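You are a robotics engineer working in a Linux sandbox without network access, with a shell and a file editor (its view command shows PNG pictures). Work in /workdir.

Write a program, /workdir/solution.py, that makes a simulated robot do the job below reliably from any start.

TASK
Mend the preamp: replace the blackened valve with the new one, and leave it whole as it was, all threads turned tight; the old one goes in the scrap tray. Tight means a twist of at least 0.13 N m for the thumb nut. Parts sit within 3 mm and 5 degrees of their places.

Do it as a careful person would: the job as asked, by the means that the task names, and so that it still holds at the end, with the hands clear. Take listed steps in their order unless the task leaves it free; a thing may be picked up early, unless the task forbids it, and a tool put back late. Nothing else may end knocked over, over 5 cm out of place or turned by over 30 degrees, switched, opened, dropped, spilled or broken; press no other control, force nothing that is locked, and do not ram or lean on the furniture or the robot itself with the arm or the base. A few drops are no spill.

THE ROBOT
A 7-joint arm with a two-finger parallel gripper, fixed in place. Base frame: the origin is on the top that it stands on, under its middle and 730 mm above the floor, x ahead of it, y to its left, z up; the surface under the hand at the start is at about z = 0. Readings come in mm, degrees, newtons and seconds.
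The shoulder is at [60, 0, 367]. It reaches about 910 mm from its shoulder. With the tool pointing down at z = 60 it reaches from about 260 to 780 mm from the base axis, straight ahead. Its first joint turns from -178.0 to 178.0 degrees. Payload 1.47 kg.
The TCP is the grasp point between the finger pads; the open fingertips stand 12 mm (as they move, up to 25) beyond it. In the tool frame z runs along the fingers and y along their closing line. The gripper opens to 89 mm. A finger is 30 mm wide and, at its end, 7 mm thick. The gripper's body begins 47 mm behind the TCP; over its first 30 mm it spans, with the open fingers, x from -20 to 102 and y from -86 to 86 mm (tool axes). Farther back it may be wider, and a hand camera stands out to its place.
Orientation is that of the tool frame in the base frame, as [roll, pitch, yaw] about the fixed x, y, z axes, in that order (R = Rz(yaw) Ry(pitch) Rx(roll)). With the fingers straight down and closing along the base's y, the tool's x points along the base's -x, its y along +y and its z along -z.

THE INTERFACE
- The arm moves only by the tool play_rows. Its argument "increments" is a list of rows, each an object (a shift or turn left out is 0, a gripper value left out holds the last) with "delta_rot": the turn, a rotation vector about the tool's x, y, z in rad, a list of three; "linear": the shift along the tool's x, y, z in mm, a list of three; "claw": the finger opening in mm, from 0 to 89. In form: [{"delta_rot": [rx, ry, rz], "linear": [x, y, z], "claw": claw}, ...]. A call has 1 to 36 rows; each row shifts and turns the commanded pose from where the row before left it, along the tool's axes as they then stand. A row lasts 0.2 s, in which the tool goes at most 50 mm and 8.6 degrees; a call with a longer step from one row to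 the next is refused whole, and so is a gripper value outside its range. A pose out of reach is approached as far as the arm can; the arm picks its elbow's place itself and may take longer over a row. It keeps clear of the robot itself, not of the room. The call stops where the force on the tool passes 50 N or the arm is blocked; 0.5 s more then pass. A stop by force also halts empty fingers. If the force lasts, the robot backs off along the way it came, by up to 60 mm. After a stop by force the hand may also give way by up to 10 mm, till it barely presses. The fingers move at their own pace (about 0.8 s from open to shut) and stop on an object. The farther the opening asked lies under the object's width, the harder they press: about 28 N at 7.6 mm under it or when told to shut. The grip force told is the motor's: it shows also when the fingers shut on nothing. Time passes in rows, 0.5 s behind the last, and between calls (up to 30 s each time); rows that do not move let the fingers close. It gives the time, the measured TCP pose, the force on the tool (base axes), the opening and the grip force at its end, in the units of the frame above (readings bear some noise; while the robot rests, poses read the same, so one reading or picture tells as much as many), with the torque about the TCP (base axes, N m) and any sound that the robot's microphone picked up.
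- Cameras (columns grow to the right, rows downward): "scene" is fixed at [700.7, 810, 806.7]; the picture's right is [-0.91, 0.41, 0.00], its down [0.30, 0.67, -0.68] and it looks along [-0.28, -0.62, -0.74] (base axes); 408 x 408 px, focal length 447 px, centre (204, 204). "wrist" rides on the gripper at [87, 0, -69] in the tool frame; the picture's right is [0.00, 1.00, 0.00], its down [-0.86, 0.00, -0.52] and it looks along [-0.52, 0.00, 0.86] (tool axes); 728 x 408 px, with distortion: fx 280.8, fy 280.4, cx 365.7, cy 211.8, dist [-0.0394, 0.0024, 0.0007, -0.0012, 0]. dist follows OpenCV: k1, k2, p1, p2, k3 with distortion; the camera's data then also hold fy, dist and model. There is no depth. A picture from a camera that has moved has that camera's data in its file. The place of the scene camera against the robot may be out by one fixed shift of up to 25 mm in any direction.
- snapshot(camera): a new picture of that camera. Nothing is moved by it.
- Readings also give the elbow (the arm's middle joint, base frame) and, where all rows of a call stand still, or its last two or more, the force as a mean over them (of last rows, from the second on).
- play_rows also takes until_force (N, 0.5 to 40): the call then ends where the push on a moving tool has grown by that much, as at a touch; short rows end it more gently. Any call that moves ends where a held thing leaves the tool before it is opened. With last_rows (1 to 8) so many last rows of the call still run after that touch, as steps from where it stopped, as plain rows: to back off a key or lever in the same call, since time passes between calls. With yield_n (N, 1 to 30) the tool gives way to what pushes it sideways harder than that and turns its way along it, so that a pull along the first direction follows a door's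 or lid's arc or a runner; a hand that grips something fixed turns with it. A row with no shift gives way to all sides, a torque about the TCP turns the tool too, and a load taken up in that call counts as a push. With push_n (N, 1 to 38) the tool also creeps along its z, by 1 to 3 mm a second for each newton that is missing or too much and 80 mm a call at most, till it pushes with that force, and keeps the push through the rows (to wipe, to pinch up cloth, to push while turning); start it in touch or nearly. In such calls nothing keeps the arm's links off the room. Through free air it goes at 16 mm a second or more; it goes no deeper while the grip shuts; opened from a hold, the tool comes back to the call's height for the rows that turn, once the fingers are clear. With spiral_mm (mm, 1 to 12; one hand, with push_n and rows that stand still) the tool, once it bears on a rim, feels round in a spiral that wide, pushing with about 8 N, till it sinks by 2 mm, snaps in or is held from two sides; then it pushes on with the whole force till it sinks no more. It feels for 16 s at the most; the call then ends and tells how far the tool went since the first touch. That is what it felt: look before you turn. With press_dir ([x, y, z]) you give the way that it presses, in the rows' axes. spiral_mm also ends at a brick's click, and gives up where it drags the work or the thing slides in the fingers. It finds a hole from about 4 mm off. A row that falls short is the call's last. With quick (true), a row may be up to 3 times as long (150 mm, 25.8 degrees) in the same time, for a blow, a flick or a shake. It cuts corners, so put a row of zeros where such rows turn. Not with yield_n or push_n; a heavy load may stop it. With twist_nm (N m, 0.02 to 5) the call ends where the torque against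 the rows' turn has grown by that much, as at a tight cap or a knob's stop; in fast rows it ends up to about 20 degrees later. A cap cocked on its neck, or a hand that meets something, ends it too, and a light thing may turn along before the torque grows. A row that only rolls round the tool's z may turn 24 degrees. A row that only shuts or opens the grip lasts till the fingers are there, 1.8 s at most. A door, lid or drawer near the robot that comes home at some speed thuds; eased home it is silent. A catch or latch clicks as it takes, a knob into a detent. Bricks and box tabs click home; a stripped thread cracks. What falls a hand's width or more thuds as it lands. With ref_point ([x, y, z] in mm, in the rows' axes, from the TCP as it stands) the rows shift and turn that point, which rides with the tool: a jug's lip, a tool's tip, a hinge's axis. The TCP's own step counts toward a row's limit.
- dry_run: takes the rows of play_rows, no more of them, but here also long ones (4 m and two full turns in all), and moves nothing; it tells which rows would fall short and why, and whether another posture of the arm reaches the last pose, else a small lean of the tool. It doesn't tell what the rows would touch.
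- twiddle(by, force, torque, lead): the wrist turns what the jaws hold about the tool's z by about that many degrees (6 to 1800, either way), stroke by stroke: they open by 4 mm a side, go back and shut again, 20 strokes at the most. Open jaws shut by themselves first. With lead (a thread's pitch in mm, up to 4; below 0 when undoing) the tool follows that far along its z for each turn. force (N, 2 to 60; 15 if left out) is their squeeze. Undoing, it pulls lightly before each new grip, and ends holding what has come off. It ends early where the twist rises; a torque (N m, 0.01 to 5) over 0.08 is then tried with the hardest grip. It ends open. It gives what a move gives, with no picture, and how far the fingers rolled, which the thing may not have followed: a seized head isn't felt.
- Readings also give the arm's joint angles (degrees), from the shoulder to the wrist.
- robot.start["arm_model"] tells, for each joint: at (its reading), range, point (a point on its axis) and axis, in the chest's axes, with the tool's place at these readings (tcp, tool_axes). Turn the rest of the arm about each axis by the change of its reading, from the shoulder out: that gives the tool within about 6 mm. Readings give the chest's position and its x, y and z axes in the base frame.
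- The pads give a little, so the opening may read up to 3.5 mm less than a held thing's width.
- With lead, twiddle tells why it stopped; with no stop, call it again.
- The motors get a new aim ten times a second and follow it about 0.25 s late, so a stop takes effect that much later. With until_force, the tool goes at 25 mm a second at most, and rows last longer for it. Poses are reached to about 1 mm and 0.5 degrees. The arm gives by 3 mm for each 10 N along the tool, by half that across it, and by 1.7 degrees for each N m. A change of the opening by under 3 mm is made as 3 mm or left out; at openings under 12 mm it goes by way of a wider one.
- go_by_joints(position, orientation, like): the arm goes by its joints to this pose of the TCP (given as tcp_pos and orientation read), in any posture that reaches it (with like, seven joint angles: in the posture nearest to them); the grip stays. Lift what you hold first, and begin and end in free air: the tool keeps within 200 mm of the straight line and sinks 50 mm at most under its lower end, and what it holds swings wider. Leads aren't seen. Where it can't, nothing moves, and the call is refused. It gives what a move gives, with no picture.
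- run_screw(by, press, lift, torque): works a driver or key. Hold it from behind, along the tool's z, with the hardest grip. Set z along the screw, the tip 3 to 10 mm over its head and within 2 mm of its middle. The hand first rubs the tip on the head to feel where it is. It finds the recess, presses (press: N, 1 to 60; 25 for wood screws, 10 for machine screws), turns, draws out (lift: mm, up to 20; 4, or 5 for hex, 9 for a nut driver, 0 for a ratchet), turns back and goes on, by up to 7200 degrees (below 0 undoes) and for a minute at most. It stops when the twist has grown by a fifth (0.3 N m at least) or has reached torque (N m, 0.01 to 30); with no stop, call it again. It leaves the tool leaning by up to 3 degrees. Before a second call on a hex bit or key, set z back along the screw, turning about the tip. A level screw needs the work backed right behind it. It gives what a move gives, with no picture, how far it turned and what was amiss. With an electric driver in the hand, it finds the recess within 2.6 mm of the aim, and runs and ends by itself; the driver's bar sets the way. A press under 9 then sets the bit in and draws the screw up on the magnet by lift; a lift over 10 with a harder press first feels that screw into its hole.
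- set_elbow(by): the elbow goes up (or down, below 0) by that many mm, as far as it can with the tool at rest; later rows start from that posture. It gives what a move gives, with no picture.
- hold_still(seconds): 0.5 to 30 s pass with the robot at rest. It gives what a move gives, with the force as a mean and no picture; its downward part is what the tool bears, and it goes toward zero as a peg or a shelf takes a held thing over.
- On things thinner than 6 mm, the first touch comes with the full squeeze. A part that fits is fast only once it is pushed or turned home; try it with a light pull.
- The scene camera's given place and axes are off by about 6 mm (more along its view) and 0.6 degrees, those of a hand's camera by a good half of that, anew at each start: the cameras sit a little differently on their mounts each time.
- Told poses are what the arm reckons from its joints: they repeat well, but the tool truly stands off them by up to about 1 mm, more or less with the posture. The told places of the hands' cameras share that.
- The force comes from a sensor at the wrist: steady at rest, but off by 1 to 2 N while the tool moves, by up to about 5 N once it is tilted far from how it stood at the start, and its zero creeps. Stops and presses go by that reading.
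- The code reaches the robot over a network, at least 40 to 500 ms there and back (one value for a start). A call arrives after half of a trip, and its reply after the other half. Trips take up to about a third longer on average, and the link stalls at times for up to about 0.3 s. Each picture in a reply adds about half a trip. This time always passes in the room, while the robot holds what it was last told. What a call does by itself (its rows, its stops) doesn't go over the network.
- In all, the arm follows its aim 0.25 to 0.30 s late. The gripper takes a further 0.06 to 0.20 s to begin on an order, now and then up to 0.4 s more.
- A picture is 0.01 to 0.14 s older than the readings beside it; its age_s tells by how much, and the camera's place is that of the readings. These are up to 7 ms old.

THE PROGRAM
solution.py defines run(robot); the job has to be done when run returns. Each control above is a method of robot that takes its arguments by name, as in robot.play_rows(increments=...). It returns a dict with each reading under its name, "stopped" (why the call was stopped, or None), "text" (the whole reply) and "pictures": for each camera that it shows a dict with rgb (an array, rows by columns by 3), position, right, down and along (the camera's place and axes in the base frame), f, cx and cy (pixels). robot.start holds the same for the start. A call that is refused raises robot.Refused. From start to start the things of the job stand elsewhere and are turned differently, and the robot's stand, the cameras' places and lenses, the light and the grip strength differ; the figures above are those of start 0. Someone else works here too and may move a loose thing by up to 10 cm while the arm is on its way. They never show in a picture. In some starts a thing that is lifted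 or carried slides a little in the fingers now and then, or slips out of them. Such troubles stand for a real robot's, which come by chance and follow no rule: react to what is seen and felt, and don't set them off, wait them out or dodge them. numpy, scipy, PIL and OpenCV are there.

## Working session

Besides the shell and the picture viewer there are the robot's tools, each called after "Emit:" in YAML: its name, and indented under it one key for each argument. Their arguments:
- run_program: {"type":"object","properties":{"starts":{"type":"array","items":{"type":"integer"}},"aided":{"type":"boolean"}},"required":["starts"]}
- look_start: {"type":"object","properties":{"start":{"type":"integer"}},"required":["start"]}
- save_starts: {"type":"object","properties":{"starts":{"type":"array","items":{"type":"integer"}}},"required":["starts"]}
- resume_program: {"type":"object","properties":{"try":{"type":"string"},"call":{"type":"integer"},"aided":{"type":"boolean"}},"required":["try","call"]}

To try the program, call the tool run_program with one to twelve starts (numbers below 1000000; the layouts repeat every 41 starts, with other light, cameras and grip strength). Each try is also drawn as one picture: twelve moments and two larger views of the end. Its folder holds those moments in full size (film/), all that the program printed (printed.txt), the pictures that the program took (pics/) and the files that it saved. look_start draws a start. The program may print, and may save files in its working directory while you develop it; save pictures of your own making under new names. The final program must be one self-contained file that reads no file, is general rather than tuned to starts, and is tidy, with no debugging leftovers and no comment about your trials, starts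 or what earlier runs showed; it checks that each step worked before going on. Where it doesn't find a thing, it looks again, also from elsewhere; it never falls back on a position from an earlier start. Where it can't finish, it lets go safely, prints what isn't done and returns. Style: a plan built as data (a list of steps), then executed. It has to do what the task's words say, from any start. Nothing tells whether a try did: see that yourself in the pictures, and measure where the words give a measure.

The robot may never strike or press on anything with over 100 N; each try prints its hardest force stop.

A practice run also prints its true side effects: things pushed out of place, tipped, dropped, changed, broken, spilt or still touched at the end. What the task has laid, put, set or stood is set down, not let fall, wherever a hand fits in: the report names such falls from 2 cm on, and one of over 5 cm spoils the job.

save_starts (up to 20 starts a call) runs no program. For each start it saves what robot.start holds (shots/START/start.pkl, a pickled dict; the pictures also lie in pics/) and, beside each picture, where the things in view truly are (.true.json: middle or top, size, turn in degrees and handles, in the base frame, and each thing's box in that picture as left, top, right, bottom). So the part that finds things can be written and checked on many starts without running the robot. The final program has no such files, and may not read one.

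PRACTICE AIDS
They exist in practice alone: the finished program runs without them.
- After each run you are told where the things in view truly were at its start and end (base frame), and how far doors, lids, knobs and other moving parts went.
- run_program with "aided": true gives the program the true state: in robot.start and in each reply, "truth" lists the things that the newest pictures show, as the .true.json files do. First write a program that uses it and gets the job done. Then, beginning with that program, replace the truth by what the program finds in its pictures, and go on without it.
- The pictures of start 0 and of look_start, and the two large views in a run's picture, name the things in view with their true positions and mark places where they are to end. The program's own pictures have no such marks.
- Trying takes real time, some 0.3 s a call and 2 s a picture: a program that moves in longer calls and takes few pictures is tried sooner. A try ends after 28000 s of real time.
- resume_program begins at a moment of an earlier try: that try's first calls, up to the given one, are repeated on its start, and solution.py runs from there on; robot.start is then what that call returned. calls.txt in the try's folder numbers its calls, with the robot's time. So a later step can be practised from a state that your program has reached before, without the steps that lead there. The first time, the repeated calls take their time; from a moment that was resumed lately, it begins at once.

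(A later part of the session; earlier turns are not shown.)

```bash
cd /workdir; cut -c1-150 runs/012_start0/printed.txt | head -36; tail -45 runs/012_start0/solution.py 2>/dev/null | head -0; ls runs/012_start0; grep -h "heard" runs/01[0-2]*/printed.txt | cut -c1-200 | head -5
```

```text
touch 407.7 [526.0, 351.5, 100.5] [179.8, 0.1, 67.0] F [0.1, -1.2, 0.7] M [0.12, 0.01, -0.01] stopped in row 8: the force on the tool changed by as mu
   >> stopped in row 8: the force on the tool changed by as much as was asked; the commanded pose now lies on the row's line, as far along as the tool
push 408.7 [525.9, 351.6, 100.0] [179.7, 0.1, 66.9] F [0.4, -1.8, 2.8] M [0.04, 0.02, 0.0] 
push 409.6 [526.1, 351.7, 98.8] [179.8, 0.0, 67.0] F [-0.7, -1.4, 5.1] M [0.08, 0.06, -0.02] 
push 410.6 [525.9, 351.5, 96.2] [179.7, 0.0, 66.9] F [-0.3, -1.5, 6.1] M [0.03, -0.01, -0.03] 
push 411.5 [526.2, 352.0, 95.6] [179.9, 0.1, 67.0] F [-2.2, -2.0, 9.4] M [-0.05, 0.14, -0.03] 
push 412.5 [526.4, 351.9, 95.1] [-179.9, -0.2, 66.9] F [-1.8, -2.3, 12.0] M [0.01, 0.12, -0.02] 
push 413.5 [526.2, 351.7, 94.9] [179.9, -0.4, 66.9] F [-1.0, -2.2, 13.2] M [-0.01, 0.05, -0.01] 
push 414.5 [526.3, 352.2, 94.1] [179.9, -0.6, 67.0] F [-1.4, -1.8, 16.7] M [0.01, 0.07, -0.02] 
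push 415.4 [525.9, 351.8, 90.5] [179.9, -0.9, 66.9] F [-0.1, -0.7, 13.5] M [0.16, -0.01, -0.01] 
   >> heard: snap
push 416.4 [526.1, 351.9, 90.4] [180.0, -0.7, 66.9] F [-2.5, -3.1, 18.5] M [0.08, 0.1, 0.0] 
push 417.4 [526.0, 351.7, 90.4] [-180.0, -0.9, 67.0] F [-3.2, -2.4, 22.5] M [0.1, 0.14, -0.03] 
    blackened valve [525.0, 352.0, 61.0] -113.0 1
out 423.6 [525.2, 350.3, 116.3] [-179.8, -0.1, 66.9] F [-0.2, -0.5, -0.6] M [0.08, -0.03, -0.01] 
   >> heard: pop
touch 426.6 [526.1, 351.7, 102.7] [-179.8, -0.1, 66.9] F [0.0, -0.5, 0.1] M [0.06, 0.0, 0.0] stopped in row 6: the force on the tool changed by as muc
   >> stopped in row 6: the force on the tool changed by as much as was asked; the commanded pose now lies on the row's line, as far along as the tool
pushn 430.4 [529.4, 355.3, 102.1] [179.9, -0.9, 67.0] F [-0.8, -0.1, 17.5] M [0.08, 0.07, -0.02] 
    blackened valve [529.0, 356.0, 73.0] -113.0 0
out 433.9 [521.0, 347.4, 111.7] [-179.6, -0.4, 67.0] F [0.1, -0.3, -0.5] M [0.06, 0.01, 0.0] 
touch 437.0 [525.7, 351.4, 100.7] [179.9, 0.1, 67.0] F [0.5, -0.7, -0.3] M [0.09, 0.04, 0.0] stopped in row 7: the force on the tool changed by as muc
   >> stopped in row 7: the force on the tool changed by as much as was asked; the commanded pose now lies on the row's line, as far along as the tool
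pushn+yield 440.8 [526.5, 352.7, 90.4] [179.9, -0.4, 67.0] F [-1.3, -2.7, 18.6] M [0.11, 0.08, 0.01] 
   >> heard: snap
    blackened valve [525.0, 353.0, 62.0] -113.0 3
out 445.5 [521.7, 347.6, 111.9] [-179.7, 0.4, 67.0] F [-0.1, -0.4, -0.4] M [0.07, -0.03, 0.0] 
   >> heard: pop
touch 448.6 [527.5, 349.5, 102.6] [179.8, -0.1, 67.0] F [0.3, -0.8, 0.2] M [0.09, 0.03, -0.01] stopped in row 7: the force on the tool changed by as m
   >> stopped in row 7: the force on the tool changed by as much as was asked; the commanded pose now lies on the row's line, as far along as the tool
spiral 459.6 [524.0, 351.8, 94.3] [179.7, 0.9, 67.1] F [0.6, -0.1, 1.8] M [0.16, -0.05, -0.01] stopped in row 10: it sank and bears again, or is held 
   >> stopped in row 10: it sank and bears again, or is held from two sides; the commanded pose is now the measured one
    valve preamp [551.0, 370.0, 58.0] -113.0 0
    blackened valve [523.0, 352.0, 65.0] -113.0 2
calls.txt
film
film.png
pics
printed.txt
solution.py
   >> heard: pop
   >> heard: snap
   >> heard: pop
   >> heard: snap
   >> heard: pop
```

```bash
cd /workdir; for r in 016 017; do echo == $r; cut -c1-330 runs/${r}_start0/printed.txt | tail -14; done; tail -22 runs/017_start0/solution.py
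```

```text
== 016
62.1 [0.08, 0.02, 0.06] [-0.4, -1.0, 0.3] 22.6
58.2 [0.1, 0.04, 0.09] [-0.1, -0.8, 0.7] 22.7
54.3 [0.04, -0.09, 0.11] [0.1, 0.2, 0.1] 22.7
50.2 [0.13, -0.13, 0.12] [2.3, 2.4, 0.0] 23.8
45.9 [0.12, 0.08, 0.04] [0.0, -0.9, 0.2] 24.0
42.2 [0.17, 0.1, -0.01] [0.2, -0.8, 0.2] 24.2
38.0 [0.11, 0.07, -0.05] [0.1, -0.9, 0.1] 23.3
34.1 [0.08, 0.03, -0.03] [0.0, -0.7, 0.2] 23.6
29.8 [0.1, 0.03, -0.08] [0.3, -0.4, -0.2] 22.2
26.1 [0.1, -0.15, 0.06] [1.7, 2.5, 0.0] 22.5
22.3 [0.15, 0.01, 0.14] [-3.2, -0.1, 0.4] 22.3
    valve preamp [553.0, 372.0, 58.0] -113.0 0
    thumb nut [569.0, 454.0, 112.0] 98.0 0
    thumb nut [419.0, 391.0, 7.0] -90.0 0
== 017
   >> fingers rolled: 1.0 | strokes: 2 | stopped: the twist at the wrist rose to the torque asked for
    valve preamp [553.0, 372.0, 58.0] -113.0 0
    thumb nut [569.0, 454.0, 112.0] 96.0 0
    thumb nut [419.0, 391.0, 7.0] -90.0 0
0.35 488.4 [570.0, 452.8, 132.0] [180.0, 0.3, -86.0] [0.04, -0.03, 0.0] 29.1
   >> fingers rolled: 360.0 | strokes: 3
    valve preamp [553.0, 372.0, 58.0] -113.0 0
    thumb nut [569.0, 454.0, 112.0] 94.0 0
    thumb nut [419.0, 391.0, 7.0] -90.0 0
0.6 517.9 [570.5, 453.2, 131.7] [179.9, 0.5, -85.4] [0.05, -0.02, -0.01] 29.1
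   >> fingers rolled: 360.0 | strokes: 3
    valve preamp [553.0, 372.0, 58.0] -113.0 0
    thumb nut [569.0, 454.0, 112.0] 93.0 0
    thumb nut [419.0, 391.0, 7.0] -90.0 0
    def spin(s,deg,dz=0,step=24,**kw):
        n=int(np.ceil(abs(deg)/step))
        o=s.take(s.r.play_rows(increments=[{'delta_rot':[0,0,float(np.radians(deg/n))*0.9999],'linear':[0,0,dz/n]}]*n,**kw))
        if o['stopped']: s.sync()
        else: s.cp=s.cp+s.cR[:,2]*dz; s.cR=s.cR@Rz(deg*0.9999)
        return o
    def tr(s,*names):
        for t in s.rawtruth:
            if t['name'] in names and 'centre' in t: print('   ',t['name'],t['centre'],t['yaw'],t['tilt'])
    def extra(s): 
        x=s.o['text'].split('chest axes')[1].split('\n',1)
        if len(x)>1: print('   >>',x[1].replace('\n',' | '))
    def sh(a,t):
        o=a.o; x=o['text'].split('chest axes')[1].split('\n')[1:]
        print(t,o['t'],o['tcp_pos'],o['orientation'],'F',o['wrist_force'],'M',o['moment'],o['finger_gap'],round(o['joint angles'][6]),' | '.join(l[:90] for l in x if not l.startswith('mean')))
def run(robot):
    a=B(robot)
    a.spin(-40); a.move(a.cp+[0,0,1.5]); a.claw(0); a.show('grip0')
    a.spin(280,0.6); a.claw(30); a.spin(-280)
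    for tq in (0.16,0.2,0.25,0.35,0.6):
        a.take(robot.twiddle(by=360,torque=tq,lead=0.8,force=30)); a.sync(); print(tq,a.o['t'],a.o['tcp_pos'],a.o['orientation'],a.o['moment'],a.o['finger_gap']); a.extra()
        a.snap(); a.tr('thumb nut','valve preamp')
```

```bash
cd /workdir && ls -la . src dev && cat src/00_head.py src/10_fit.py
```

```text
.:
total 56
drwxr-xr-x  8 agent agent  4096 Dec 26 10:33 .
drwxr-xr-x 22 root  root   4096 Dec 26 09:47 ..
drwxr-xr-x  2 agent agent  4096 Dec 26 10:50 dev
drwxr-xr-x  2 agent agent  4096 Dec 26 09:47 pics
drwxr-xr-x 31 agent agent  4096 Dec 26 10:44 runs
drwxr-xr-x 43 agent agent  4096 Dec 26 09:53 shots
-rw-r--r--  1 agent agent 23481 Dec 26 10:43 solution.py
drwxr-xr-x  2 agent agent  4096 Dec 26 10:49 src
drwxr-xr-x  3 agent agent  4096 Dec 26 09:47 start0

dev:
total 14500
drwxr-xr-x 2 agent agent    4096 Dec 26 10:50 .
drwxr-xr-x 8 agent agent    4096 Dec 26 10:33 ..
-rw-r--r-- 1 agent agent     962 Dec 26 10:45 c1.py
-rw-r--r-- 1 agent agent    2065 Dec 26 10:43 collect.py
-rw-r--r-- 1 agent agent    1081 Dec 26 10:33 geo0.py
-rw-r--r-- 1 agent agent     921 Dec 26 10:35 geo1.pkl
-rw-r--r-- 1 agent agent    4514 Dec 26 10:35 geo1.py
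-rw-r--r-- 1 agent agent    1275 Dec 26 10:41 k1.py
-rw-r--r-- 1 agent agent 3094437 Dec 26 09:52 m0.png
-rw-r--r-- 1 agent agent 3090221 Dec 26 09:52 m12.png
-rw-r--r-- 1 agent agent 3118843 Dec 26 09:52 m24.png
-rw-r--r-- 1 agent agent 1026429 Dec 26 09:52 m36.png
-rw-r--r-- 1 agent agent    1058 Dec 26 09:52 mont.py
-rw-r--r-- 1 agent agent    1082 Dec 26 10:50 mounts.pkl
-rw-r--r-- 1 agent agent    1379 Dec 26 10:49 p1.py
-rw-r--r-- 1 agent agent    1793 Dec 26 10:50 p2.py
-rw-r--r-- 1 agent agent    1258 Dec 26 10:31 reach.py
-rw-r--r-- 1 agent agent 1786323 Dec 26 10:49 t.png
-rw-r--r-- 1 agent agent 2625586 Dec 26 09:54 t2.png
-rw-r--r-- 1 agent agent     761 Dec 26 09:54 tile.py
-rw-r--r-- 1 agent agent    4107 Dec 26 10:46 util.py
-rw-r--r-- 1 agent agent     840 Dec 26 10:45 v1.py
-rw-r--r-- 1 agent agent    1488 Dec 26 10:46 v2.py
-rw-r--r-- 1 agent agent    1012 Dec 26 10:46 v3.py
-rw-r--r-- 1 agent agent    4448 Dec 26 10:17 xlib.py

src:
total 48
drwxr-xr-x 2 agent agent  4096 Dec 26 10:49 .
drwxr-xr-x 8 agent agent  4096 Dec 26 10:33 ..
-rw-r--r-- 1 agent agent  2964 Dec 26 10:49 00_head.py
-rw-r--r-- 1 agent agent 13130 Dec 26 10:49 10_fit.py
-rw-r--r-- 1 agent agent  9773 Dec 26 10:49 12_things.py
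-rw-r--r-- 1 agent agent  6699 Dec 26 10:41 20_arm.py
"""Mend the valve preamp: nuts off, guard off, valves swapped, guard on, nuts tight.

Things are found in the hand camera's pictures by fitting the edges of simple
models to them; the same fit calibrates the camera on its mount.  The job is a
list of steps (see make_plan), each of which checks its own result.
Lengths are in mm, angles in degrees unless they are rotation vectors.
"""
from dataclasses import dataclass, field
from functools import cached_property
from itertools import product

import cv2
import numpy as np
from scipy import ndimage
from scipy.spatial.transform import Rotation


class Failed(Exception):
    """A step did not work, and may be tried again."""


# ------------------------------------------------------------------ geometry

UP = np.array([0.0, 0.0, 1.0])


def vec(*parts):
    return np.array(parts, float)


def unit(v):
    return v / np.maximum(np.linalg.norm(v, axis=-1, keepdims=True), 1e-9)


def turn(axis, degrees):
    return Rotation.from_euler(axis, degrees, degrees=True).as_matrix()


def turn_by(rotvec):
    return Rotation.from_rotvec(rotvec).as_matrix()


def turn_between(a, b):
    """The rotation vector, in a's axes, that takes the frame a to the frame b."""
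    return Rotation.from_matrix(a.T @ b).as_rotvec()


def heading(degrees):
    return vec(np.cos(np.radians(degrees)), np.sin(np.radians(degrees)), 0)


def azimuth(v):
    return float(np.degrees(np.arctan2(v[1], v[0])))


def wrap(degrees):
    return (degrees + 180) % 360 - 180


def frame(z, x):
    """The frame with this z axis whose x axis lies nearest to x."""
    z = unit(z)
    x = unit(x - z * (x @ z))
    return np.column_stack([x, np.cross(z, x), z])


def downward(degrees, lean=0.0):
    """Fingers down with the camera toward an azimuth, then leant so that they point that way."""
    return frame(-UP, heading(degrees)) @ turn("y", lean)


@dataclass
class Pose:
    p: np.ndarray
    R: np.ndarray = field(default_factory=lambda: np.eye(3))

    def __matmul__(self, other):
        return Pose(self.p + self.R @ other.p, self.R @ other.R)

    def __call__(self, points):
        return np.asarray(points, float) @ self.R.T + self.p

    def inv(self):
        return Pose(-self.R.T @ self.p, self.R.T)

    def local(self, points):
        return (np.asarray(points, float) - self.p) @ self.R

    def shifted(self, by):
        return Pose(self.p + by, self.R)

    def raised(self, by):
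        return self.shifted(UP * by)

    def backed(self, by):
        return self.shifted(-self.R[:, 2] * by)

    def nudged(self, step):
        """Moved by a shift and a rotation vector in its own axes."""
        return self @ Pose(step[:3], turn_by(step[3:]))

    @property
    def yaw(self):
        return azimuth(self.R[:, 0])

    @property
    def tilt(self):
        return float(np.degrees(np.arccos(np.clip(self.R[2, 2], -1, 1))))


def flat_pose(p, yaw, z=0.0):
    return Pose(vec(p[0], p[1], z), turn("z", yaw))


# -------------------------------------------------------------------- models

def finger_tip(gap):
    """How far the fingertips stand beyond the TCP; they swing on 55 mm links."""
    return float(np.sqrt(55.0 ** 2 - (gap / 2 - 9) ** 2) - 30.0)


class Model:
    """A rigid thing: the edges that show in a picture, and the solids that hide them."""

    def __init__(self):
        self.points, self.tangents = np.zeros((0, 3)), np.zeros((0, 3))
        self.sides, self.boxes, self.drums = [], [], []

    def line(self, a, b, pitch=4.0):
        a, b = vec(*a), vec(*b)
        count = max(int(np.linalg.norm(b - a) / pitch), 1)
        along = (np.arange(count)[:, None] + 1) / (count + 1)
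        self.points = np.vstack([self.points, a + along * (b - a)])
        self.tangents = np.vstack([self.tangents, np.tile(unit(b - a), (count, 1))])
        return self

    def loop(self, corners, pitch=4.0):
        for a, b in zip(corners, corners[1:] + corners[:1]):
            self.line(a, b, pitch)
        return self

    def oblong(self, x0, x1, y0, y1, z, pitch=4.0):
        return self.loop([(x0, y0, z), (x1, y0, z), (x1, y1, z), (x0, y1, z)], pitch)

    def ring(self, x, y, z, radius, count=24):
        angle = (np.arange(count) + 0.5) * 2 * np.pi / count
        cos, sin, zero = np.cos(angle), np.sin(angle), np.zeros(count)
        self.points = np.vstack([self.points, np.c_[cos, sin, zero] * radius + (x, y, z)])
        self.tangents = np.vstack([self.tangents, np.c_[-sin, cos, zero]])
        return self

    def box(self, x0, x1, y0, y1, z0, z1):
        self.boxes.append((vec(x0, y0, z0), vec(x1, y1, z1)))
        return self

    def drum(self, x, y, z0, z1, radius):
        self.drums.append((x, y, z0, z1, radius))
        return self

    def outline(self, x, y, z0, z1, radius, count):
        """The two sides of an upright cylinder, wherever it is seen from."""
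        self.sides.append((x, y, z0, z1, radius, count))
        return self

    def add(self, other, shift):
        """Take in another model, shifted."""
        x, y, z = shift
        self.points = np.vstack([self.points, other.points + shift])
        self.tangents = np.vstack([self.tangents, other.tangents])
        self.boxes += [(low + shift, high + shift) for low, high in other.boxes]
        for mine, theirs in ((self.drums, other.drums), (self.sides, other.sides)):
            mine += [(a + x, b + y, z0 + z, z1 + z, *rest) for a, b, z0, z1, *rest in theirs]
        return self

    def edges(self, eye):
        """The edge points and their tangents as seen from a place in the model's frame."""
        points, tangents = [self.points], [self.tangents]
        for x, y, z0, z1, radius, count in self.sides:
            to_eye = eye[:2] - (x, y)
            distance = np.linalg.norm(to_eye)
            if distance < 1.5 * radius:
                continue
            heights = np.linspace(z0, z1, count + 2)[1:-1]
            for sign in (-1, 1):
                angle = np.arctan2(to_eye[1], to_eye[0]) + sign * np.arccos(radius / distance)
                foot = vec(x + radius * np.cos(angle), y + radius * np.sin(angle), 0)
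                points.append(foot + heights[:, None] * UP)
                tangents.append(np.tile(UP, (count, 1)))
        return np.vstack(points), np.vstack(tangents)

    def hides(self, eye, points, grow=-0.3):
        """Which of the points lie behind the model's solids, all in the model's frame."""
        ray = points - eye
        ray[np.abs(ray) < 1e-9] = 1e-9
        end = 1 - 0.5 / np.linalg.norm(ray, axis=1)
        hidden = np.zeros(len(points), bool)
        for low, high in self.boxes:
            a, b = (low - grow - eye) / ray, (high + grow - eye) / ray
            enter, leave = np.minimum(a, b).max(1), np.maximum(a, b).min(1)
            hidden |= np.maximum(enter, 0) < np.minimum(leave, end)
        flat = (ray[:, :2] ** 2).sum(1)
        for x, y, z0, z1, radius in self.drums:
            off = eye[:2] - (x, y)
            middle = -(ray[:, :2] @ off) / flat
            half = np.sqrt(np.maximum(middle ** 2 - (off @ off - (radius + grow) ** 2) / flat, 0))
            a, b = (z0 - grow - eye[2]) / ray[:, 2], (z1 + grow - eye[2]) / ray[:, 2]
            enter = np.maximum(middle - half, np.minimum(a, b))
            leave = np.minimum(middle + half, np.maximum(a, b))
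            hidden |= np.maximum(enter, 0) < np.minimum(leave, end)
        return hidden


def hand_model(gap):
    """The fingers and the gripper's body, in the tool frame."""
    tip, half = finger_tip(gap), gap / 2
    model = Model().box(-38, 38, -55, 55, -160, -68)
    for inner, outer, width, z0, z1 in ((0, 7, 15, tip - 20, tip), (0, 15, 15, tip - 46, tip - 19),
                                        (4, 38, 18, tip - 72, tip - 46), (10, 70, 18, -100, tip - 62)):
        model.box(-width, width, half + inner, half + outer, z0, z1)
        model.box(-width, width, -half - outer, -half - inner, z0, z1)
    return model


# ------------------------------------------------------------------ pictures

class View:
    """A picture, with its camera's place and with the hand that shows in it."""

    def __init__(self, picture, mount=None):
        self.rgb = np.asarray(picture["rgb"], np.float32)
        self.told = Pose(np.array(picture["position"], float),
                         np.column_stack([picture[k] for k in ("right", "down", "along")]))
        self.focal = vec(picture["f"], picture.get("fy", picture["f"]))
        self.centre = vec(picture["cx"], picture["cy"])
        self.dist = np.array(picture.get("dist", np.zeros(5)), float)
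        self.mount = np.zeros(6) if mount is None else mount
        self.tool = self.hand = None
        self.tone = np.sqrt(cv2.GaussianBlur(self.rgb, (0, 0), 0.6) + 10)

    @property
    def camera(self):
        return self.told.nudged(self.mount)

    def pixels(self, seen):
        """Where points that are given in the camera's frame show."""
        k1, k2, p1, p2, k3 = self.dist
        xy = np.clip(seen[..., :2] / np.maximum(seen[..., 2:], 1e-3), -2, 2)
        x, y = xy[..., 0], xy[..., 1]
        r2 = x * x + y * y
        gain = 1 + r2 * (k1 + r2 * (k2 + r2 * k3))
        return np.stack([x * gain + 2 * p1 * x * y + p2 * (r2 + 2 * x * x),
                         y * gain + p1 * (r2 + 2 * y * y) + 2 * p2 * x * y], -1) * self.focal + self.centre

    def project(self, points):
        return self.pixels(self.camera.local(points))

    def rays(self, pixels):
        """The directions, in the base frame, in which these pixels look."""
        target = np.asarray(pixels, float)
        xy = (target - self.centre) / self.focal
        for _ in range(8):
            seen = np.concatenate([xy, np.ones_like(xy[..., :1])], -1)
            xy = xy + (target - self.pixels(seen)) / self.focal
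        return unit(np.concatenate([xy, np.ones_like(xy[..., :1])], -1)) @ self.camera.R.T

    def at_height(self, pixels, z):
        rays, eye = self.rays(pixels), self.camera.p
        return eye + rays * ((z - eye[2]) / np.minimum(rays[..., 2:], -1e-3))

    def shows(self, points, margin=3, grow=1.5):
        """Which points lie in the picture and clear of the hand."""
        seen = self.camera.local(points)
        uv = self.pixels(seen)
        rows, columns = self.rgb.shape[:2]
        inside = (seen[:, 2] > 10) & np.all((uv > margin) & (uv < vec(columns, rows) - 1 - margin), 1)
        if self.hand is not None:
            inside &= ~self.hand.hides(self.tool.local(self.camera.p), self.tool.local(points), grow)
        return inside

    def sample(self, image, uv):
        """The image's values at these pixels, interpolated."""
        flat = uv.reshape(-1, 2).astype(np.float32)
        padded = np.resize(flat, (len(flat) // 1024 + 1, 1024, 2))
        values = cv2.remap(image, padded, None, cv2.INTER_LINEAR, borderMode=cv2.BORDER_REPLICATE)
        return values.reshape(-1, *image.shape[2:])[:len(flat)].reshape(uv.shape[:-1] + image.shape[2:])

    def colours(self, points):
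        return self.sample(self.rgb, self.project(points))

    @cached_property
    def hues(self):
        """For each pixel: the logarithms of red over green, of blue over green and of green."""
        red, green, blue = np.log(cv2.GaussianBlur(self.rgb, (0, 0), 0.9) + 6).transpose(2, 0, 1)
        return np.dstack([red - green, blue - green, green])

    @cached_property
    def clear(self):
        """For each pixel: 1 where it shows the room, 0 on the hand and on the picture's border."""
        rows, columns = self.rgb.shape[:2]
        pixels = np.dstack(np.meshgrid(np.arange(1.5, columns, 4), np.arange(1.5, rows, 4)))
        shown = self.shows(self.camera.p + 400 * self.rays(pixels).reshape(-1, 3), grow=3.0)
        return cv2.resize(shown.reshape(pixels.shape[:2]).astype(np.float32), (columns, rows))


# ----------------------------------------------------------------- edge fits

def find_edges(view, uv, normals, span):
    """The offset along each normal to the likeliest edge within a span, and its strength."""
    steps = np.arange(-span - 1.5, span + 1.6, 0.5)
    tangents = normals[:, ::-1] * (1, -1)
    lines = uv[:, None] + steps[:, None] * normals[:, None]
    profile = sum(view.sample(view.tone, lines + side * tangents[:, None]) for side in (-0.8, 0, 0.8)) / 3
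    slope = np.linalg.norm(profile[:, 2:] - profile[:, :-2], axis=2)
    before, middle, after = slope[:, :-2], slope[:, 1:-1], slope[:, 2:]
    offsets = steps[2:-2]
    score = np.where((middle >= before) & (middle > after), np.sqrt(middle), 0)
    score = score * np.exp(-0.5 * (offsets / (0.8 * span)) ** 2)
    at = np.arange(len(uv)), score.argmax(1)
    bend = np.minimum(before[at] - 2 * middle[at] + after[at], -1e-6)
    offset = offsets[at[1]] + np.clip(0.25 * (before[at] - after[at]) / bend, -0.25, 0.25)
    return offset, np.where(score[at] > 0, middle[at], 0)


def edge_rows(view, model, pose, span, others=()):
    """A model's visible edge points: their offsets in pixels, weights and derivatives.

    The derivatives are by the model's pose and by the camera's mount, each in its own axes.
    """
    camera = view.camera
    eye = pose.local(camera.p)
    points, tangents = model.edges(eye)
    world = pose(points)
    keep = view.shows(world, margin=span + 2) & ~model.hides(eye, points)
    for other, where in others:
        keep &= ~other.hides(where.local(camera.p), where.local(world), grow=1.0)
    points, tangents, seen = points[keep], tangents[keep], camera.local(world[keep])
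    if not len(points):
        return np.zeros(0), np.zeros(0), np.zeros((0, 12))
    to_camera = camera.R.T @ pose.R
    uv = view.pixels(seen)
    slopes = np.stack([view.pixels(seen + 0.01 * axis) - uv for axis in np.eye(3)], -1) / 0.01
    along = unit(np.einsum("nij,nj->ni", slopes, tangents @ to_camera.T))
    normals = along[:, ::-1] * (1, -1)
    offset, strength = find_edges(view, uv, normals, span)
    by_camera = np.einsum("ni,nij->nj", normals, slopes)
    by_model = by_camera @ to_camera
    rows = np.hstack([by_model, np.cross(points, by_model), -by_camera, -np.cross(seen, by_camera)])
    return offset, np.clip((strength - 0.15) / 0.6, 0, 1), rows


FREE = 1e4
ON_BENCH = vec(FREE, FREE, 1e-3, 1e-5, 1e-5, FREE)
MOUNT_SLACK = vec(4, 4, 4, 0.008, 0.008, 0.008)
POSE_SLACK = vec(0.25, 0.25, 0.25, 0.0006, 0.0006, 0.0006)


def fit(views, model, pose, slack=ON_BENCH, spans=(8, 6, 4, 3, 2, 2, 1.5), others=(), calibrate=False):
    """Move a model till its edges lie on those of the views.

    slack says how far the pose may stray from the guess, along and about its own axes.
    With calibrate, the views' shared mount is fitted as well.
    Returns the pose and the share of the model's edge points that found an edge.
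    """
    guess, mount, match = pose, views[0].mount, 0.0
    count = 12 if calibrate else 6
    prior = np.r_[slack, MOUNT_SLACK][:count] ** -2.0
    for span in spans:
        normal = np.diag(prior)
        strayed = np.r_[guess.R.T @ (pose.p - guess.p), turn_between(guess.R, pose.R), mount]
        pull = -prior * strayed[:count]
        found = []
        for view in views:
            offset, weight, rows = edge_rows(view, model, pose, span, others)
            found.append((np.abs(offset) < 1.0) & (weight > 0.1))
            weight = weight / (1 + (offset / (0.35 * span)) ** 2) / (0.4 * span) ** 2
            block, wish = rows.T @ (rows * weight[:, None]), rows.T @ (weight * offset)
            if len(views) > 1:
                # Each view's own pose is a little off, which limits what it can tell.
                spread = block[:, 6:] @ np.linalg.inv(block[6:, 6:] + np.diag(POSE_SLACK ** -2.0))
                block, wish = block - spread @ block[6:], wish - spread @ wish[6:]
            normal, pull = normal + block[:count, :count], pull + wish[:count]
        step = np.linalg.solve(normal, pull)
        pose = pose.nudged(step[:6])
        if calibrate:
            mount += step[6:]
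        found = np.concatenate(found)
        match = found.sum() / max(len(found), 12)
    return pose, match
```

```bash
cd /workdir && cat src/12_things.py src/20_arm.py
```

```text
# ------------------------------------------------------------------ the parts

# The preamp's frame lies on the bench midway between its studs, with y toward its back.
STUD, SOCKET = 82.0, 30.0
DECK, SOCKET_TOP, GUARD_TOP, STUD_TOP = 33.0, 36.0, 105.4, 115.0
GUARD_HEIGHT, NUT_HEIGHT, PITCH = 10.1, 13.0, 0.8
PIN, BASE_HEIGHT, BASE_RADIUS, VALVE_TOP = 12.0, 19.0, 14.85, 62.0
TRAY_FLOOR, TRAY_RIM = 4.0, 25.0


def nut_model():
    """A thumb nut, from the middle of its underside."""
    return (Model().ring(0, 0, NUT_HEIGHT, 9.45).ring(0, 0, 0.1, 9.45).ring(0, 0, NUT_HEIGHT, 2.57, 10)
            .drum(0, 0, 0, NUT_HEIGHT, 9.45).outline(0, 0, 0, NUT_HEIGHT, 9.45, 4))


def guard_model():
    """The guard, from the middle of its top."""
    model = Model().oblong(-96, 96, -22, 22, 0, 6).box(-96, 96, -22, 22, -GUARD_HEIGHT, 0)
    for side in (-1, 1):
        model.line((-96, 22 * side, -GUARD_HEIGHT), (96, 22 * side, -GUARD_HEIGHT), 6)
        for x in (11 * side, 33 * side, 55 * side):
            model.oblong(x - 2.5, x + 2.5, -13, 13, 0, 5)
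    return model


def valve_model():
    """A valve, from the middle of its base's underside, with z toward its top and its stripe at -y."""
    return (Model().ring(0, 0, 0, BASE_RADIUS, 40).ring(0, 0, BASE_HEIGHT, BASE_RADIUS, 24)
            .drum(0, 0, 0, BASE_HEIGHT, BASE_RADIUS).drum(0, 0, BASE_HEIGHT, 56, 13.8)
            .outline(0, 0, 0, BASE_HEIGHT, BASE_RADIUS, 10).outline(0, 0, 23, 46, 13.8, 6))


def stud_model():
    """A stud that stands out of the guard, from the middle of its top."""
    return Model().ring(0, 0, 0, 2.5, 14).outline(0, 0, GUARD_TOP - STUD_TOP, 0, 2.5, 7)


def preamp_model(guard=False, nuts=(), empty=()):
    """The preamp with or without its guard; nuts and empty sockets are named by their sides."""
    model = Model().oblong(-98, 98, -37, 73, DECK, 6).box(-98, 98, -37, 73, 0, DECK)
    model.box(-39, 39, 40, 71, DECK, 75)
    for side in (-1, 1):
        x = SOCKET * side
        model.oblong(x - 18, x + 18, -18, 18, SOCKET_TOP - 0.1)
        model.loop([(x, -18.7, DECK), (x - 3, -24.5, DECK), (x + 3, -24.5, DECK)], 3)
        model.drum(STUD * side, 0, DECK, 103, 5.4).outline(STUD * side, 0, DECK, 103, 5.4, 8)
        if side in empty:
            model.oblong(x - 11, x + 11, -11, 11, SOCKET_TOP)
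            for across in (-5.75, 5.75):
                model.ring(x + across, -5.8, SOCKET_TOP, 2.0, 8).ring(x + across, 5.73, SOCKET_TOP, 1.5, 8)
        else:
            model.drum(x, 0, SOCKET_TOP, SOCKET_TOP + VALVE_TOP, 16)
        if side in nuts:
            model.add(nut_model(), vec(STUD * side, 0, GUARD_TOP))
    return model.add(guard_model(), UP * GUARD_TOP) if guard else model


# ------------------------------------------------------------ colour searches

# Hues (see View.hues) against those of the bench's wood: their middle and their spread.
MATERIALS = {
    "wood": ((0.0, -0.01, -0.15), (0.055, 0.065, 0.6)),
    "mat": ((-0.52, 0.02, -0.6), (0.22, 0.1, 0.6)),
    "cloth": ((-0.27, 0.32, -0.4), (0.1, 0.1, 0.4)),
    "paper": ((-0.07, 0.14, -0.1), (0.06, 0.06, 0.5)),
    "beech": ((0.11, -0.13, -0.3), (0.07, 0.08, 0.6)),
    "cream": ((-0.05, 0.07, 0.0), (0.05, 0.06, 0.55)),
    "steel": ((-0.11, 0.22, -0.2), (0.07, 0.07, 0.35)),
    "black": ((-0.08, 0.2, -1.1), (0.13, 0.14, 0.55)),
    "red": ((0.8, 0.03, -1.0), (0.35, 0.2, 0.8)),
    "brass": ((0.22, -0.65, -0.3), (0.16, 0.4, 0.9)),
    "brown": ((0.16, 0.14, -1.2), (0.16, 0.15, 0.5)),
    "glass": ((-0.1, 0.16, -0.6), (0.16, 0.11, 0.8)),
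}
BENCH = ("wood", "mat")


def green_pixels(view):
    """Where the green cutting mat shows, under any light."""
    red, blue, _ = view.hues.transpose(2, 0, 1)
    return ndimage.binary_opening((red < -0.17) & (blue < 0) & (view.clear > 0.5), iterations=2)


def wood_hues(views):
    """The hues of the bench's wood: the commonest near those that the mat's own suggest."""
    mat = np.vstack([view.hues[green_pixels(view)] for view in views])
    if len(mat) < 2000:
        return None
    hues = np.vstack([view.hues[view.clear > 0.5][::7] for view in views])
    wood = np.median(mat, 0) + (0.55, -0.03, 0.6)
    for _ in range(8):
        weight = np.exp(-(((hues - wood) / (0.04, 0.04, 0.2)) ** 2).sum(1)) + 1e-12
        wood = weight @ hues / weight.sum()
    return wood


class Sight:
    """Some views together, read as materials."""

    def __init__(self, views, wood):
        self.views, self.wood, self.images = views, wood, {}

    def image(self, view, materials):
        """How much each pixel looks like one of the materials, beside whether it is clear."""
        if (id(view), materials) not in self.images:
            hues = view.hues - self.wood.astype(np.float32)
            far = np.min([(((hues - np.float32(MATERIALS[name][0])) / np.float32(MATERIALS[name][1])) ** 2).sum(2)
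                          for name in materials], 0)
            self.images[id(view), materials] = np.dstack([view.clear / (1 + far ** 3), view.clear])
        return self.images[id(view), materials]

    def each(self, materials, points):
        """For each view and point: the likeness to the materials, and whether the point is in view."""
        both = np.array([view.sample(self.image(view, materials), view.project(points)) for view in self.views])
        return both[..., 0], both[..., 1]

    def share(self, materials, points):
        """The mean likeness over the views and over the points' last axis; low where little is in view."""
        like, seen = self.each(materials, points)
        return like.sum((0, -1)) / np.maximum(seen.sum((0, -1)), 0.7 * points.shape[-2])

    def score(self, looks, places):
        """How well a thing's looks fit at each of some places (x, y, yaw), from 0 to 1."""
        cos, sin = np.cos(np.radians(places[:, 2:])), np.sin(np.radians(places[:, 2:]))
        total = 0
        for materials, weight, points in looks:
            x, y, z = points.T
            world = np.dstack([places[:, :1] + cos * x - sin * y, places[:, 1:2] + sin * x + cos * y, z + 0 * cos])
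            share = self.share(materials, world)
            total = total + abs(weight) * np.log(0.05 + 0.95 * (share if weight > 0 else 1 - share))
        return np.exp(total / sum(abs(weight) for _, weight, _ in looks))

    def search(self, looks, spots, turns=36, count=4):
        """The best few places for a thing, as (score, pose), with its first patch on one of the spots."""
        materials, _, points = looks[0]
        anchor = points.mean(0)
        likeness = self.share(materials, spots[:, None] + grid((-3, 3), (-3, 3), anchor[2]))
        spots = spots[np.argsort(-likeness)[:min(500, (likeness > 0.15).sum())]]
        if not len(spots):
            return []
        places = np.vstack([np.c_[(spots - turn("z", yaw) @ anchor)[:, :2], np.full(len(spots), yaw)]
                            for yaw in np.arange(turns) * 360 / turns])
        scores, found = self.score(looks, places), []
        steps = np.array(list(product((0, -1, 1), repeat=3)))
        while len(found) < count and scores.max() > 0.1:
            best = places[scores.argmax()]
            scores[np.linalg.norm(places[:, :2] - best[:2], axis=1) < 18] = 0
            for size in (3, 3, 2, 2, 1, 1, 0.5):
                near = best + steps * size
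                tried = self.score(looks, near)
                best = near[tried.argmax()]
            found.append((float(tried.max()), flat_pose(best, best[2])))
        return sorted(found, key=lambda entry: -entry[0])


def grid(xs, ys, z):
    return np.array([(x, y, z) for x in xs for y in ys], float)


def circle(radius, z, count):
    return np.array([heading(angle) * radius + UP * z for angle in np.arange(count) * 360 / count])


def border(half_x, half_y, z):
    """Points round an oblong."""
    along = (-0.75, -0.25, 0.25, 0.75)
    return np.vstack([grid(half_x * vec(*along), (-half_y, half_y), z), grid((-half_x, half_x), half_y * vec(*along), z)])


# A thing's looks are patches: their materials, their weight (below 0: anything else) and their points.

def preamp_looks(guard):
    looks = [(("steel",), 1, grid((-31, -10, 10, 31), (47, 55, 63), 73)),
             (("steel",), -0.7, border(46, 22, 73) + (0, 55, 0)),
             (("cream",), 1, grid((-91, -68, 68, 91), (42, 66), DECK)),
             (("cream",), 0.5, grid((-91, -62, 0, 62, 91), (-31,), DECK)),
             (("cream",), -0.5, border(112, 69, DECK / 2) + (0, 18, 0))]
    return looks + [(("black",), 1, grid((-90, -66, -22, 22, 66, 90), (-17, 17), GUARD_TOP))] * guard


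def guard_looks(z):
    return [(("black",), 1, grid((-22, 0, 22), (-16, 0, 16), z)),
            (("black",), 1, grid((-91, -68, -44, 44, 68, 91), (-18, 18), z)),
            (("black",), -1, border(104, 31, z))]


def nut_looks(z):
    return [(("brass",), 1, circle(6.2, z + NUT_HEIGHT, 8)), (("brass",), -0.7, circle(15, z + NUT_HEIGHT - 3, 12))]


def lying_looks(z, ground=BENCH):
    """A valve on its side, with x from its base's underside toward its top."""
    return [(("brown",), 1.3, grid((4, 9.5, 15), (-9, 0, 9), z + 15)),
            (("glass", "black"), 1, grid((28, 37, 46, 54), (-4, 4), z + 15)),
            (("brown",), -0.5, grid((-10, 30, 40), (-9, 9), z + 15)),
            (ground, 1, border(50, 26, z + 8) + (25, 0, 0))]


def standing_looks():
    return [(("brown", "black", "glass"), 1, np.vstack([circle(8, z, 4) for z in (18, 28)])),
            (("brown", "black", "glass"), 1, np.vstack([circle(5, z, 4) for z in (45, 62)])),
            (BENCH, 0.5, circle(36, 35, 12))]


TRAY_LOOKS = [(("red",), 1, grid((-30, 0, 30), (-50, -17, 17, 50), TRAY_FLOOR)),
              (("red",), 1, border(41, 63, TRAY_RIM - 5)), (("red",), -1, border(51, 73, TRAY_RIM - 5))]


# ----------------------------------------------------------------------- arm

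class Chain:
    """The arm's kinematics, for many poses at once, with the elbow kept upright."""

    DRIVEN = [0, 1, 3, 4, 5, 6]
    LEVER = 300.0

    def __init__(self, start):
        model = start["arm_model"]
        chest = Pose(vec(*start["chest position"]), np.array(start["chest axes"]).T)
        self.at = np.array(model["at"])
        self.low, self.high = np.array(model["range"]).T
        self.points, self.axes = chest(model["point"]), unit(np.array(model["axis"]) @ chest.R.T)
        self.tool = chest @ Pose(vec(*model["tcp"]), np.array(model["tool_axes"]).T)
        self.shoulder = self.points[1] * (1, 1, 0)

    def forward(self, joints):
        """The tool's places, its axes and the Jacobians at these joint angles."""
        R, shift = np.tile(np.eye(3), (len(joints), 1, 1)), np.zeros((len(joints), 3))
        axes, points = [], []
        for axis, point, angle in zip(self.axes, self.points, np.radians(joints - self.at).T):
            axes.append(R @ axis)
            points.append(R @ point + shift)
            swing = turn_by(axes[-1] * angle[:, None])
            R, shift = swing @ R, np.einsum("nij,nj->ni", swing, shift - points[-1]) + points[-1]
        p = R @ self.tool.p + shift
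        columns = [np.hstack([np.cross(a, p - b), a * self.LEVER]) for a, b in zip(axes, points)]
        return p, R @ self.tool.R, np.stack(columns, -1)

    def descend(self, p, R, joints):
        """Damped Newton steps from these joint angles toward the poses."""
        joints = np.array(joints, float)
        for _ in range(30):
            at, axes, jacobian = self.forward(joints)
            twist = Rotation.from_matrix(R @ axes.transpose(0, 2, 1)).as_rotvec()
            miss = np.hstack([p - at, twist * self.LEVER])
            J = jacobian[:, :, self.DRIVEN]
            step = np.linalg.solve(J.transpose(0, 2, 1) @ J + 20 * np.eye(6),
                                   np.einsum("nij,ni->nj", J, miss)[..., None])[..., 0]
            joints[:, self.DRIVEN] += np.degrees(step / np.maximum(np.abs(step).max(1, keepdims=True) / 0.4, 1))
        joints[:, [4, 6]] = wrap(joints[:, [4, 6]])
        room = np.minimum(joints - self.low, self.high - joints).min(1)
        agility = np.linalg.svd(J, compute_uv=False)[:, -1]
        ease = np.minimum(np.minimum(room / 25, agility / 60), 1)
        return joints, np.where(np.linalg.norm(miss, axis=1) < 0.5, ease, 0)

    def solve(self, poses):
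        """Joint angles for each pose and their ease, from 0 (out of reach) to 1."""
        p, R = np.array([pose.p for pose in poses]), np.array([pose.R for pose in poses])
        wrist = p - 240 * R[:, :, 2] - self.shoulder
        seed = np.tile(vec(0, 10, 0, 100, 0, 60, 0), (len(poses), 1))
        seed[:, 0] = np.degrees(np.arctan2(wrist[:, 1], wrist[:, 0]))
        spare = self.forward(seed)[1].transpose(0, 2, 1) @ R
        seed[:, 6] = np.degrees(np.arctan2(spare[:, 1, 0] - spare[:, 0, 1], spare[:, 0, 0] + spare[:, 1, 1]))
        return self.descend(p, R, seed)

    def radius(self, p):
        return float(np.hypot(*(p - self.shoulder)[:2]))

    def bearing(self, p):
        return azimuth(p - self.shoulder)


class Arm:
    """The robot's controls, with a record of the pose that it was last told to take."""

    def __init__(self, robot):
        self.robot, self.chain = robot, Chain(robot.start)
        self.note(robot.start)
        self.aim = self.pose
        self.mount = np.zeros(6)
        self.camera = self.pose.inv() @ View(robot.start["pictures"]["wrist"]).told

    def note(self, reply):
        self.pose = Pose(vec(*reply["tcp_pos"]),
                         Rotation.from_euler("xyz", reply["orientation"], degrees=True).as_matrix())
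        self.joints, self.force = vec(*reply["joint angles"]), vec(*reply["wrist_force"])
        self.gap, self.text, self.stopped = reply["finger_gap"], reply["text"], reply["stopped"]

    def play(self, rows, end, **options):
        """Play rows that lead to a pose; tell whether they got there."""
        for first in range(0, len(rows), 36):
            self.note(self.robot.play_rows(increments=rows[first:first + 36], **options))
            if self.stopped:
                self.aim = self.pose
                return False
        self.aim = end
        return True

    def move(self, *goals, step=40.0, claw=None, rest=0, **options):
        """Go in straight lines through some poses; tell whether nothing stopped the arm."""
        rows, here = [], self.aim
        for goal in goals:
            shift, twist = goal.p - here.p, turn_between(here.R, goal.R)
            count = int(max(np.linalg.norm(shift) / step, np.linalg.norm(twist) / np.radians(8))) + 1
            for i in range(count):
                axes = here.R @ turn_by(twist * i / count)
                rows.append({"linear": (shift @ axes / count).tolist(), "delta_rot": (twist / count).tolist()})
            here = goal
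        if claw is not None:
            rows[0]["claw"] = float(claw)
        return self.play(rows + [{}] * rest, here, **options)

    def go(self, *goals, **options):
        """A move through free air."""
        if not self.move(*goals, **options):
            raise Failed(f"the arm was stopped on its way: {self.stopped}")

    def roll(self, degrees, advance=0.0, before=(), after=(), **options):
        """Roll about the tool's axis while advancing along it, between some rows that stand still."""
        count = int(abs(degrees) / 23.5) + 1
        row = {"linear": [0, 0, advance / count], "delta_rot": [0, 0, float(np.radians(degrees)) / count]}
        end = self.aim.nudged(vec(0, 0, advance, 0, 0, np.radians(degrees)))
        return self.play([*before, *[row] * count, *after], end, **options)

    def grip(self, opening):
        self.play([{"claw": float(opening)}], self.aim)

    def swing(self, goal, joints):
        """Go to a pose by the joints."""
        try:
            self.note(self.robot.go_by_joints(
                position=goal.p.tolist(), like=joints.tolist(),
                orientation=Rotation.from_matrix(goal.R).as_euler("xyz", degrees=True).tolist()))
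        except self.robot.Refused as refusal:
            raise Failed(f"the arm can't get there: {refusal}") from refusal
        self.aim = self.pose if self.stopped else goal
        if self.stopped:
            raise Failed(f"the arm was stopped on its way: {self.stopped}")

    def look(self):
        view = View(self.robot.snapshot(camera="wrist")["pictures"]["wrist"], self.mount)
        view.tool, view.hand = view.told @ self.camera.inv(), hand_model(self.gap)
        return view
```

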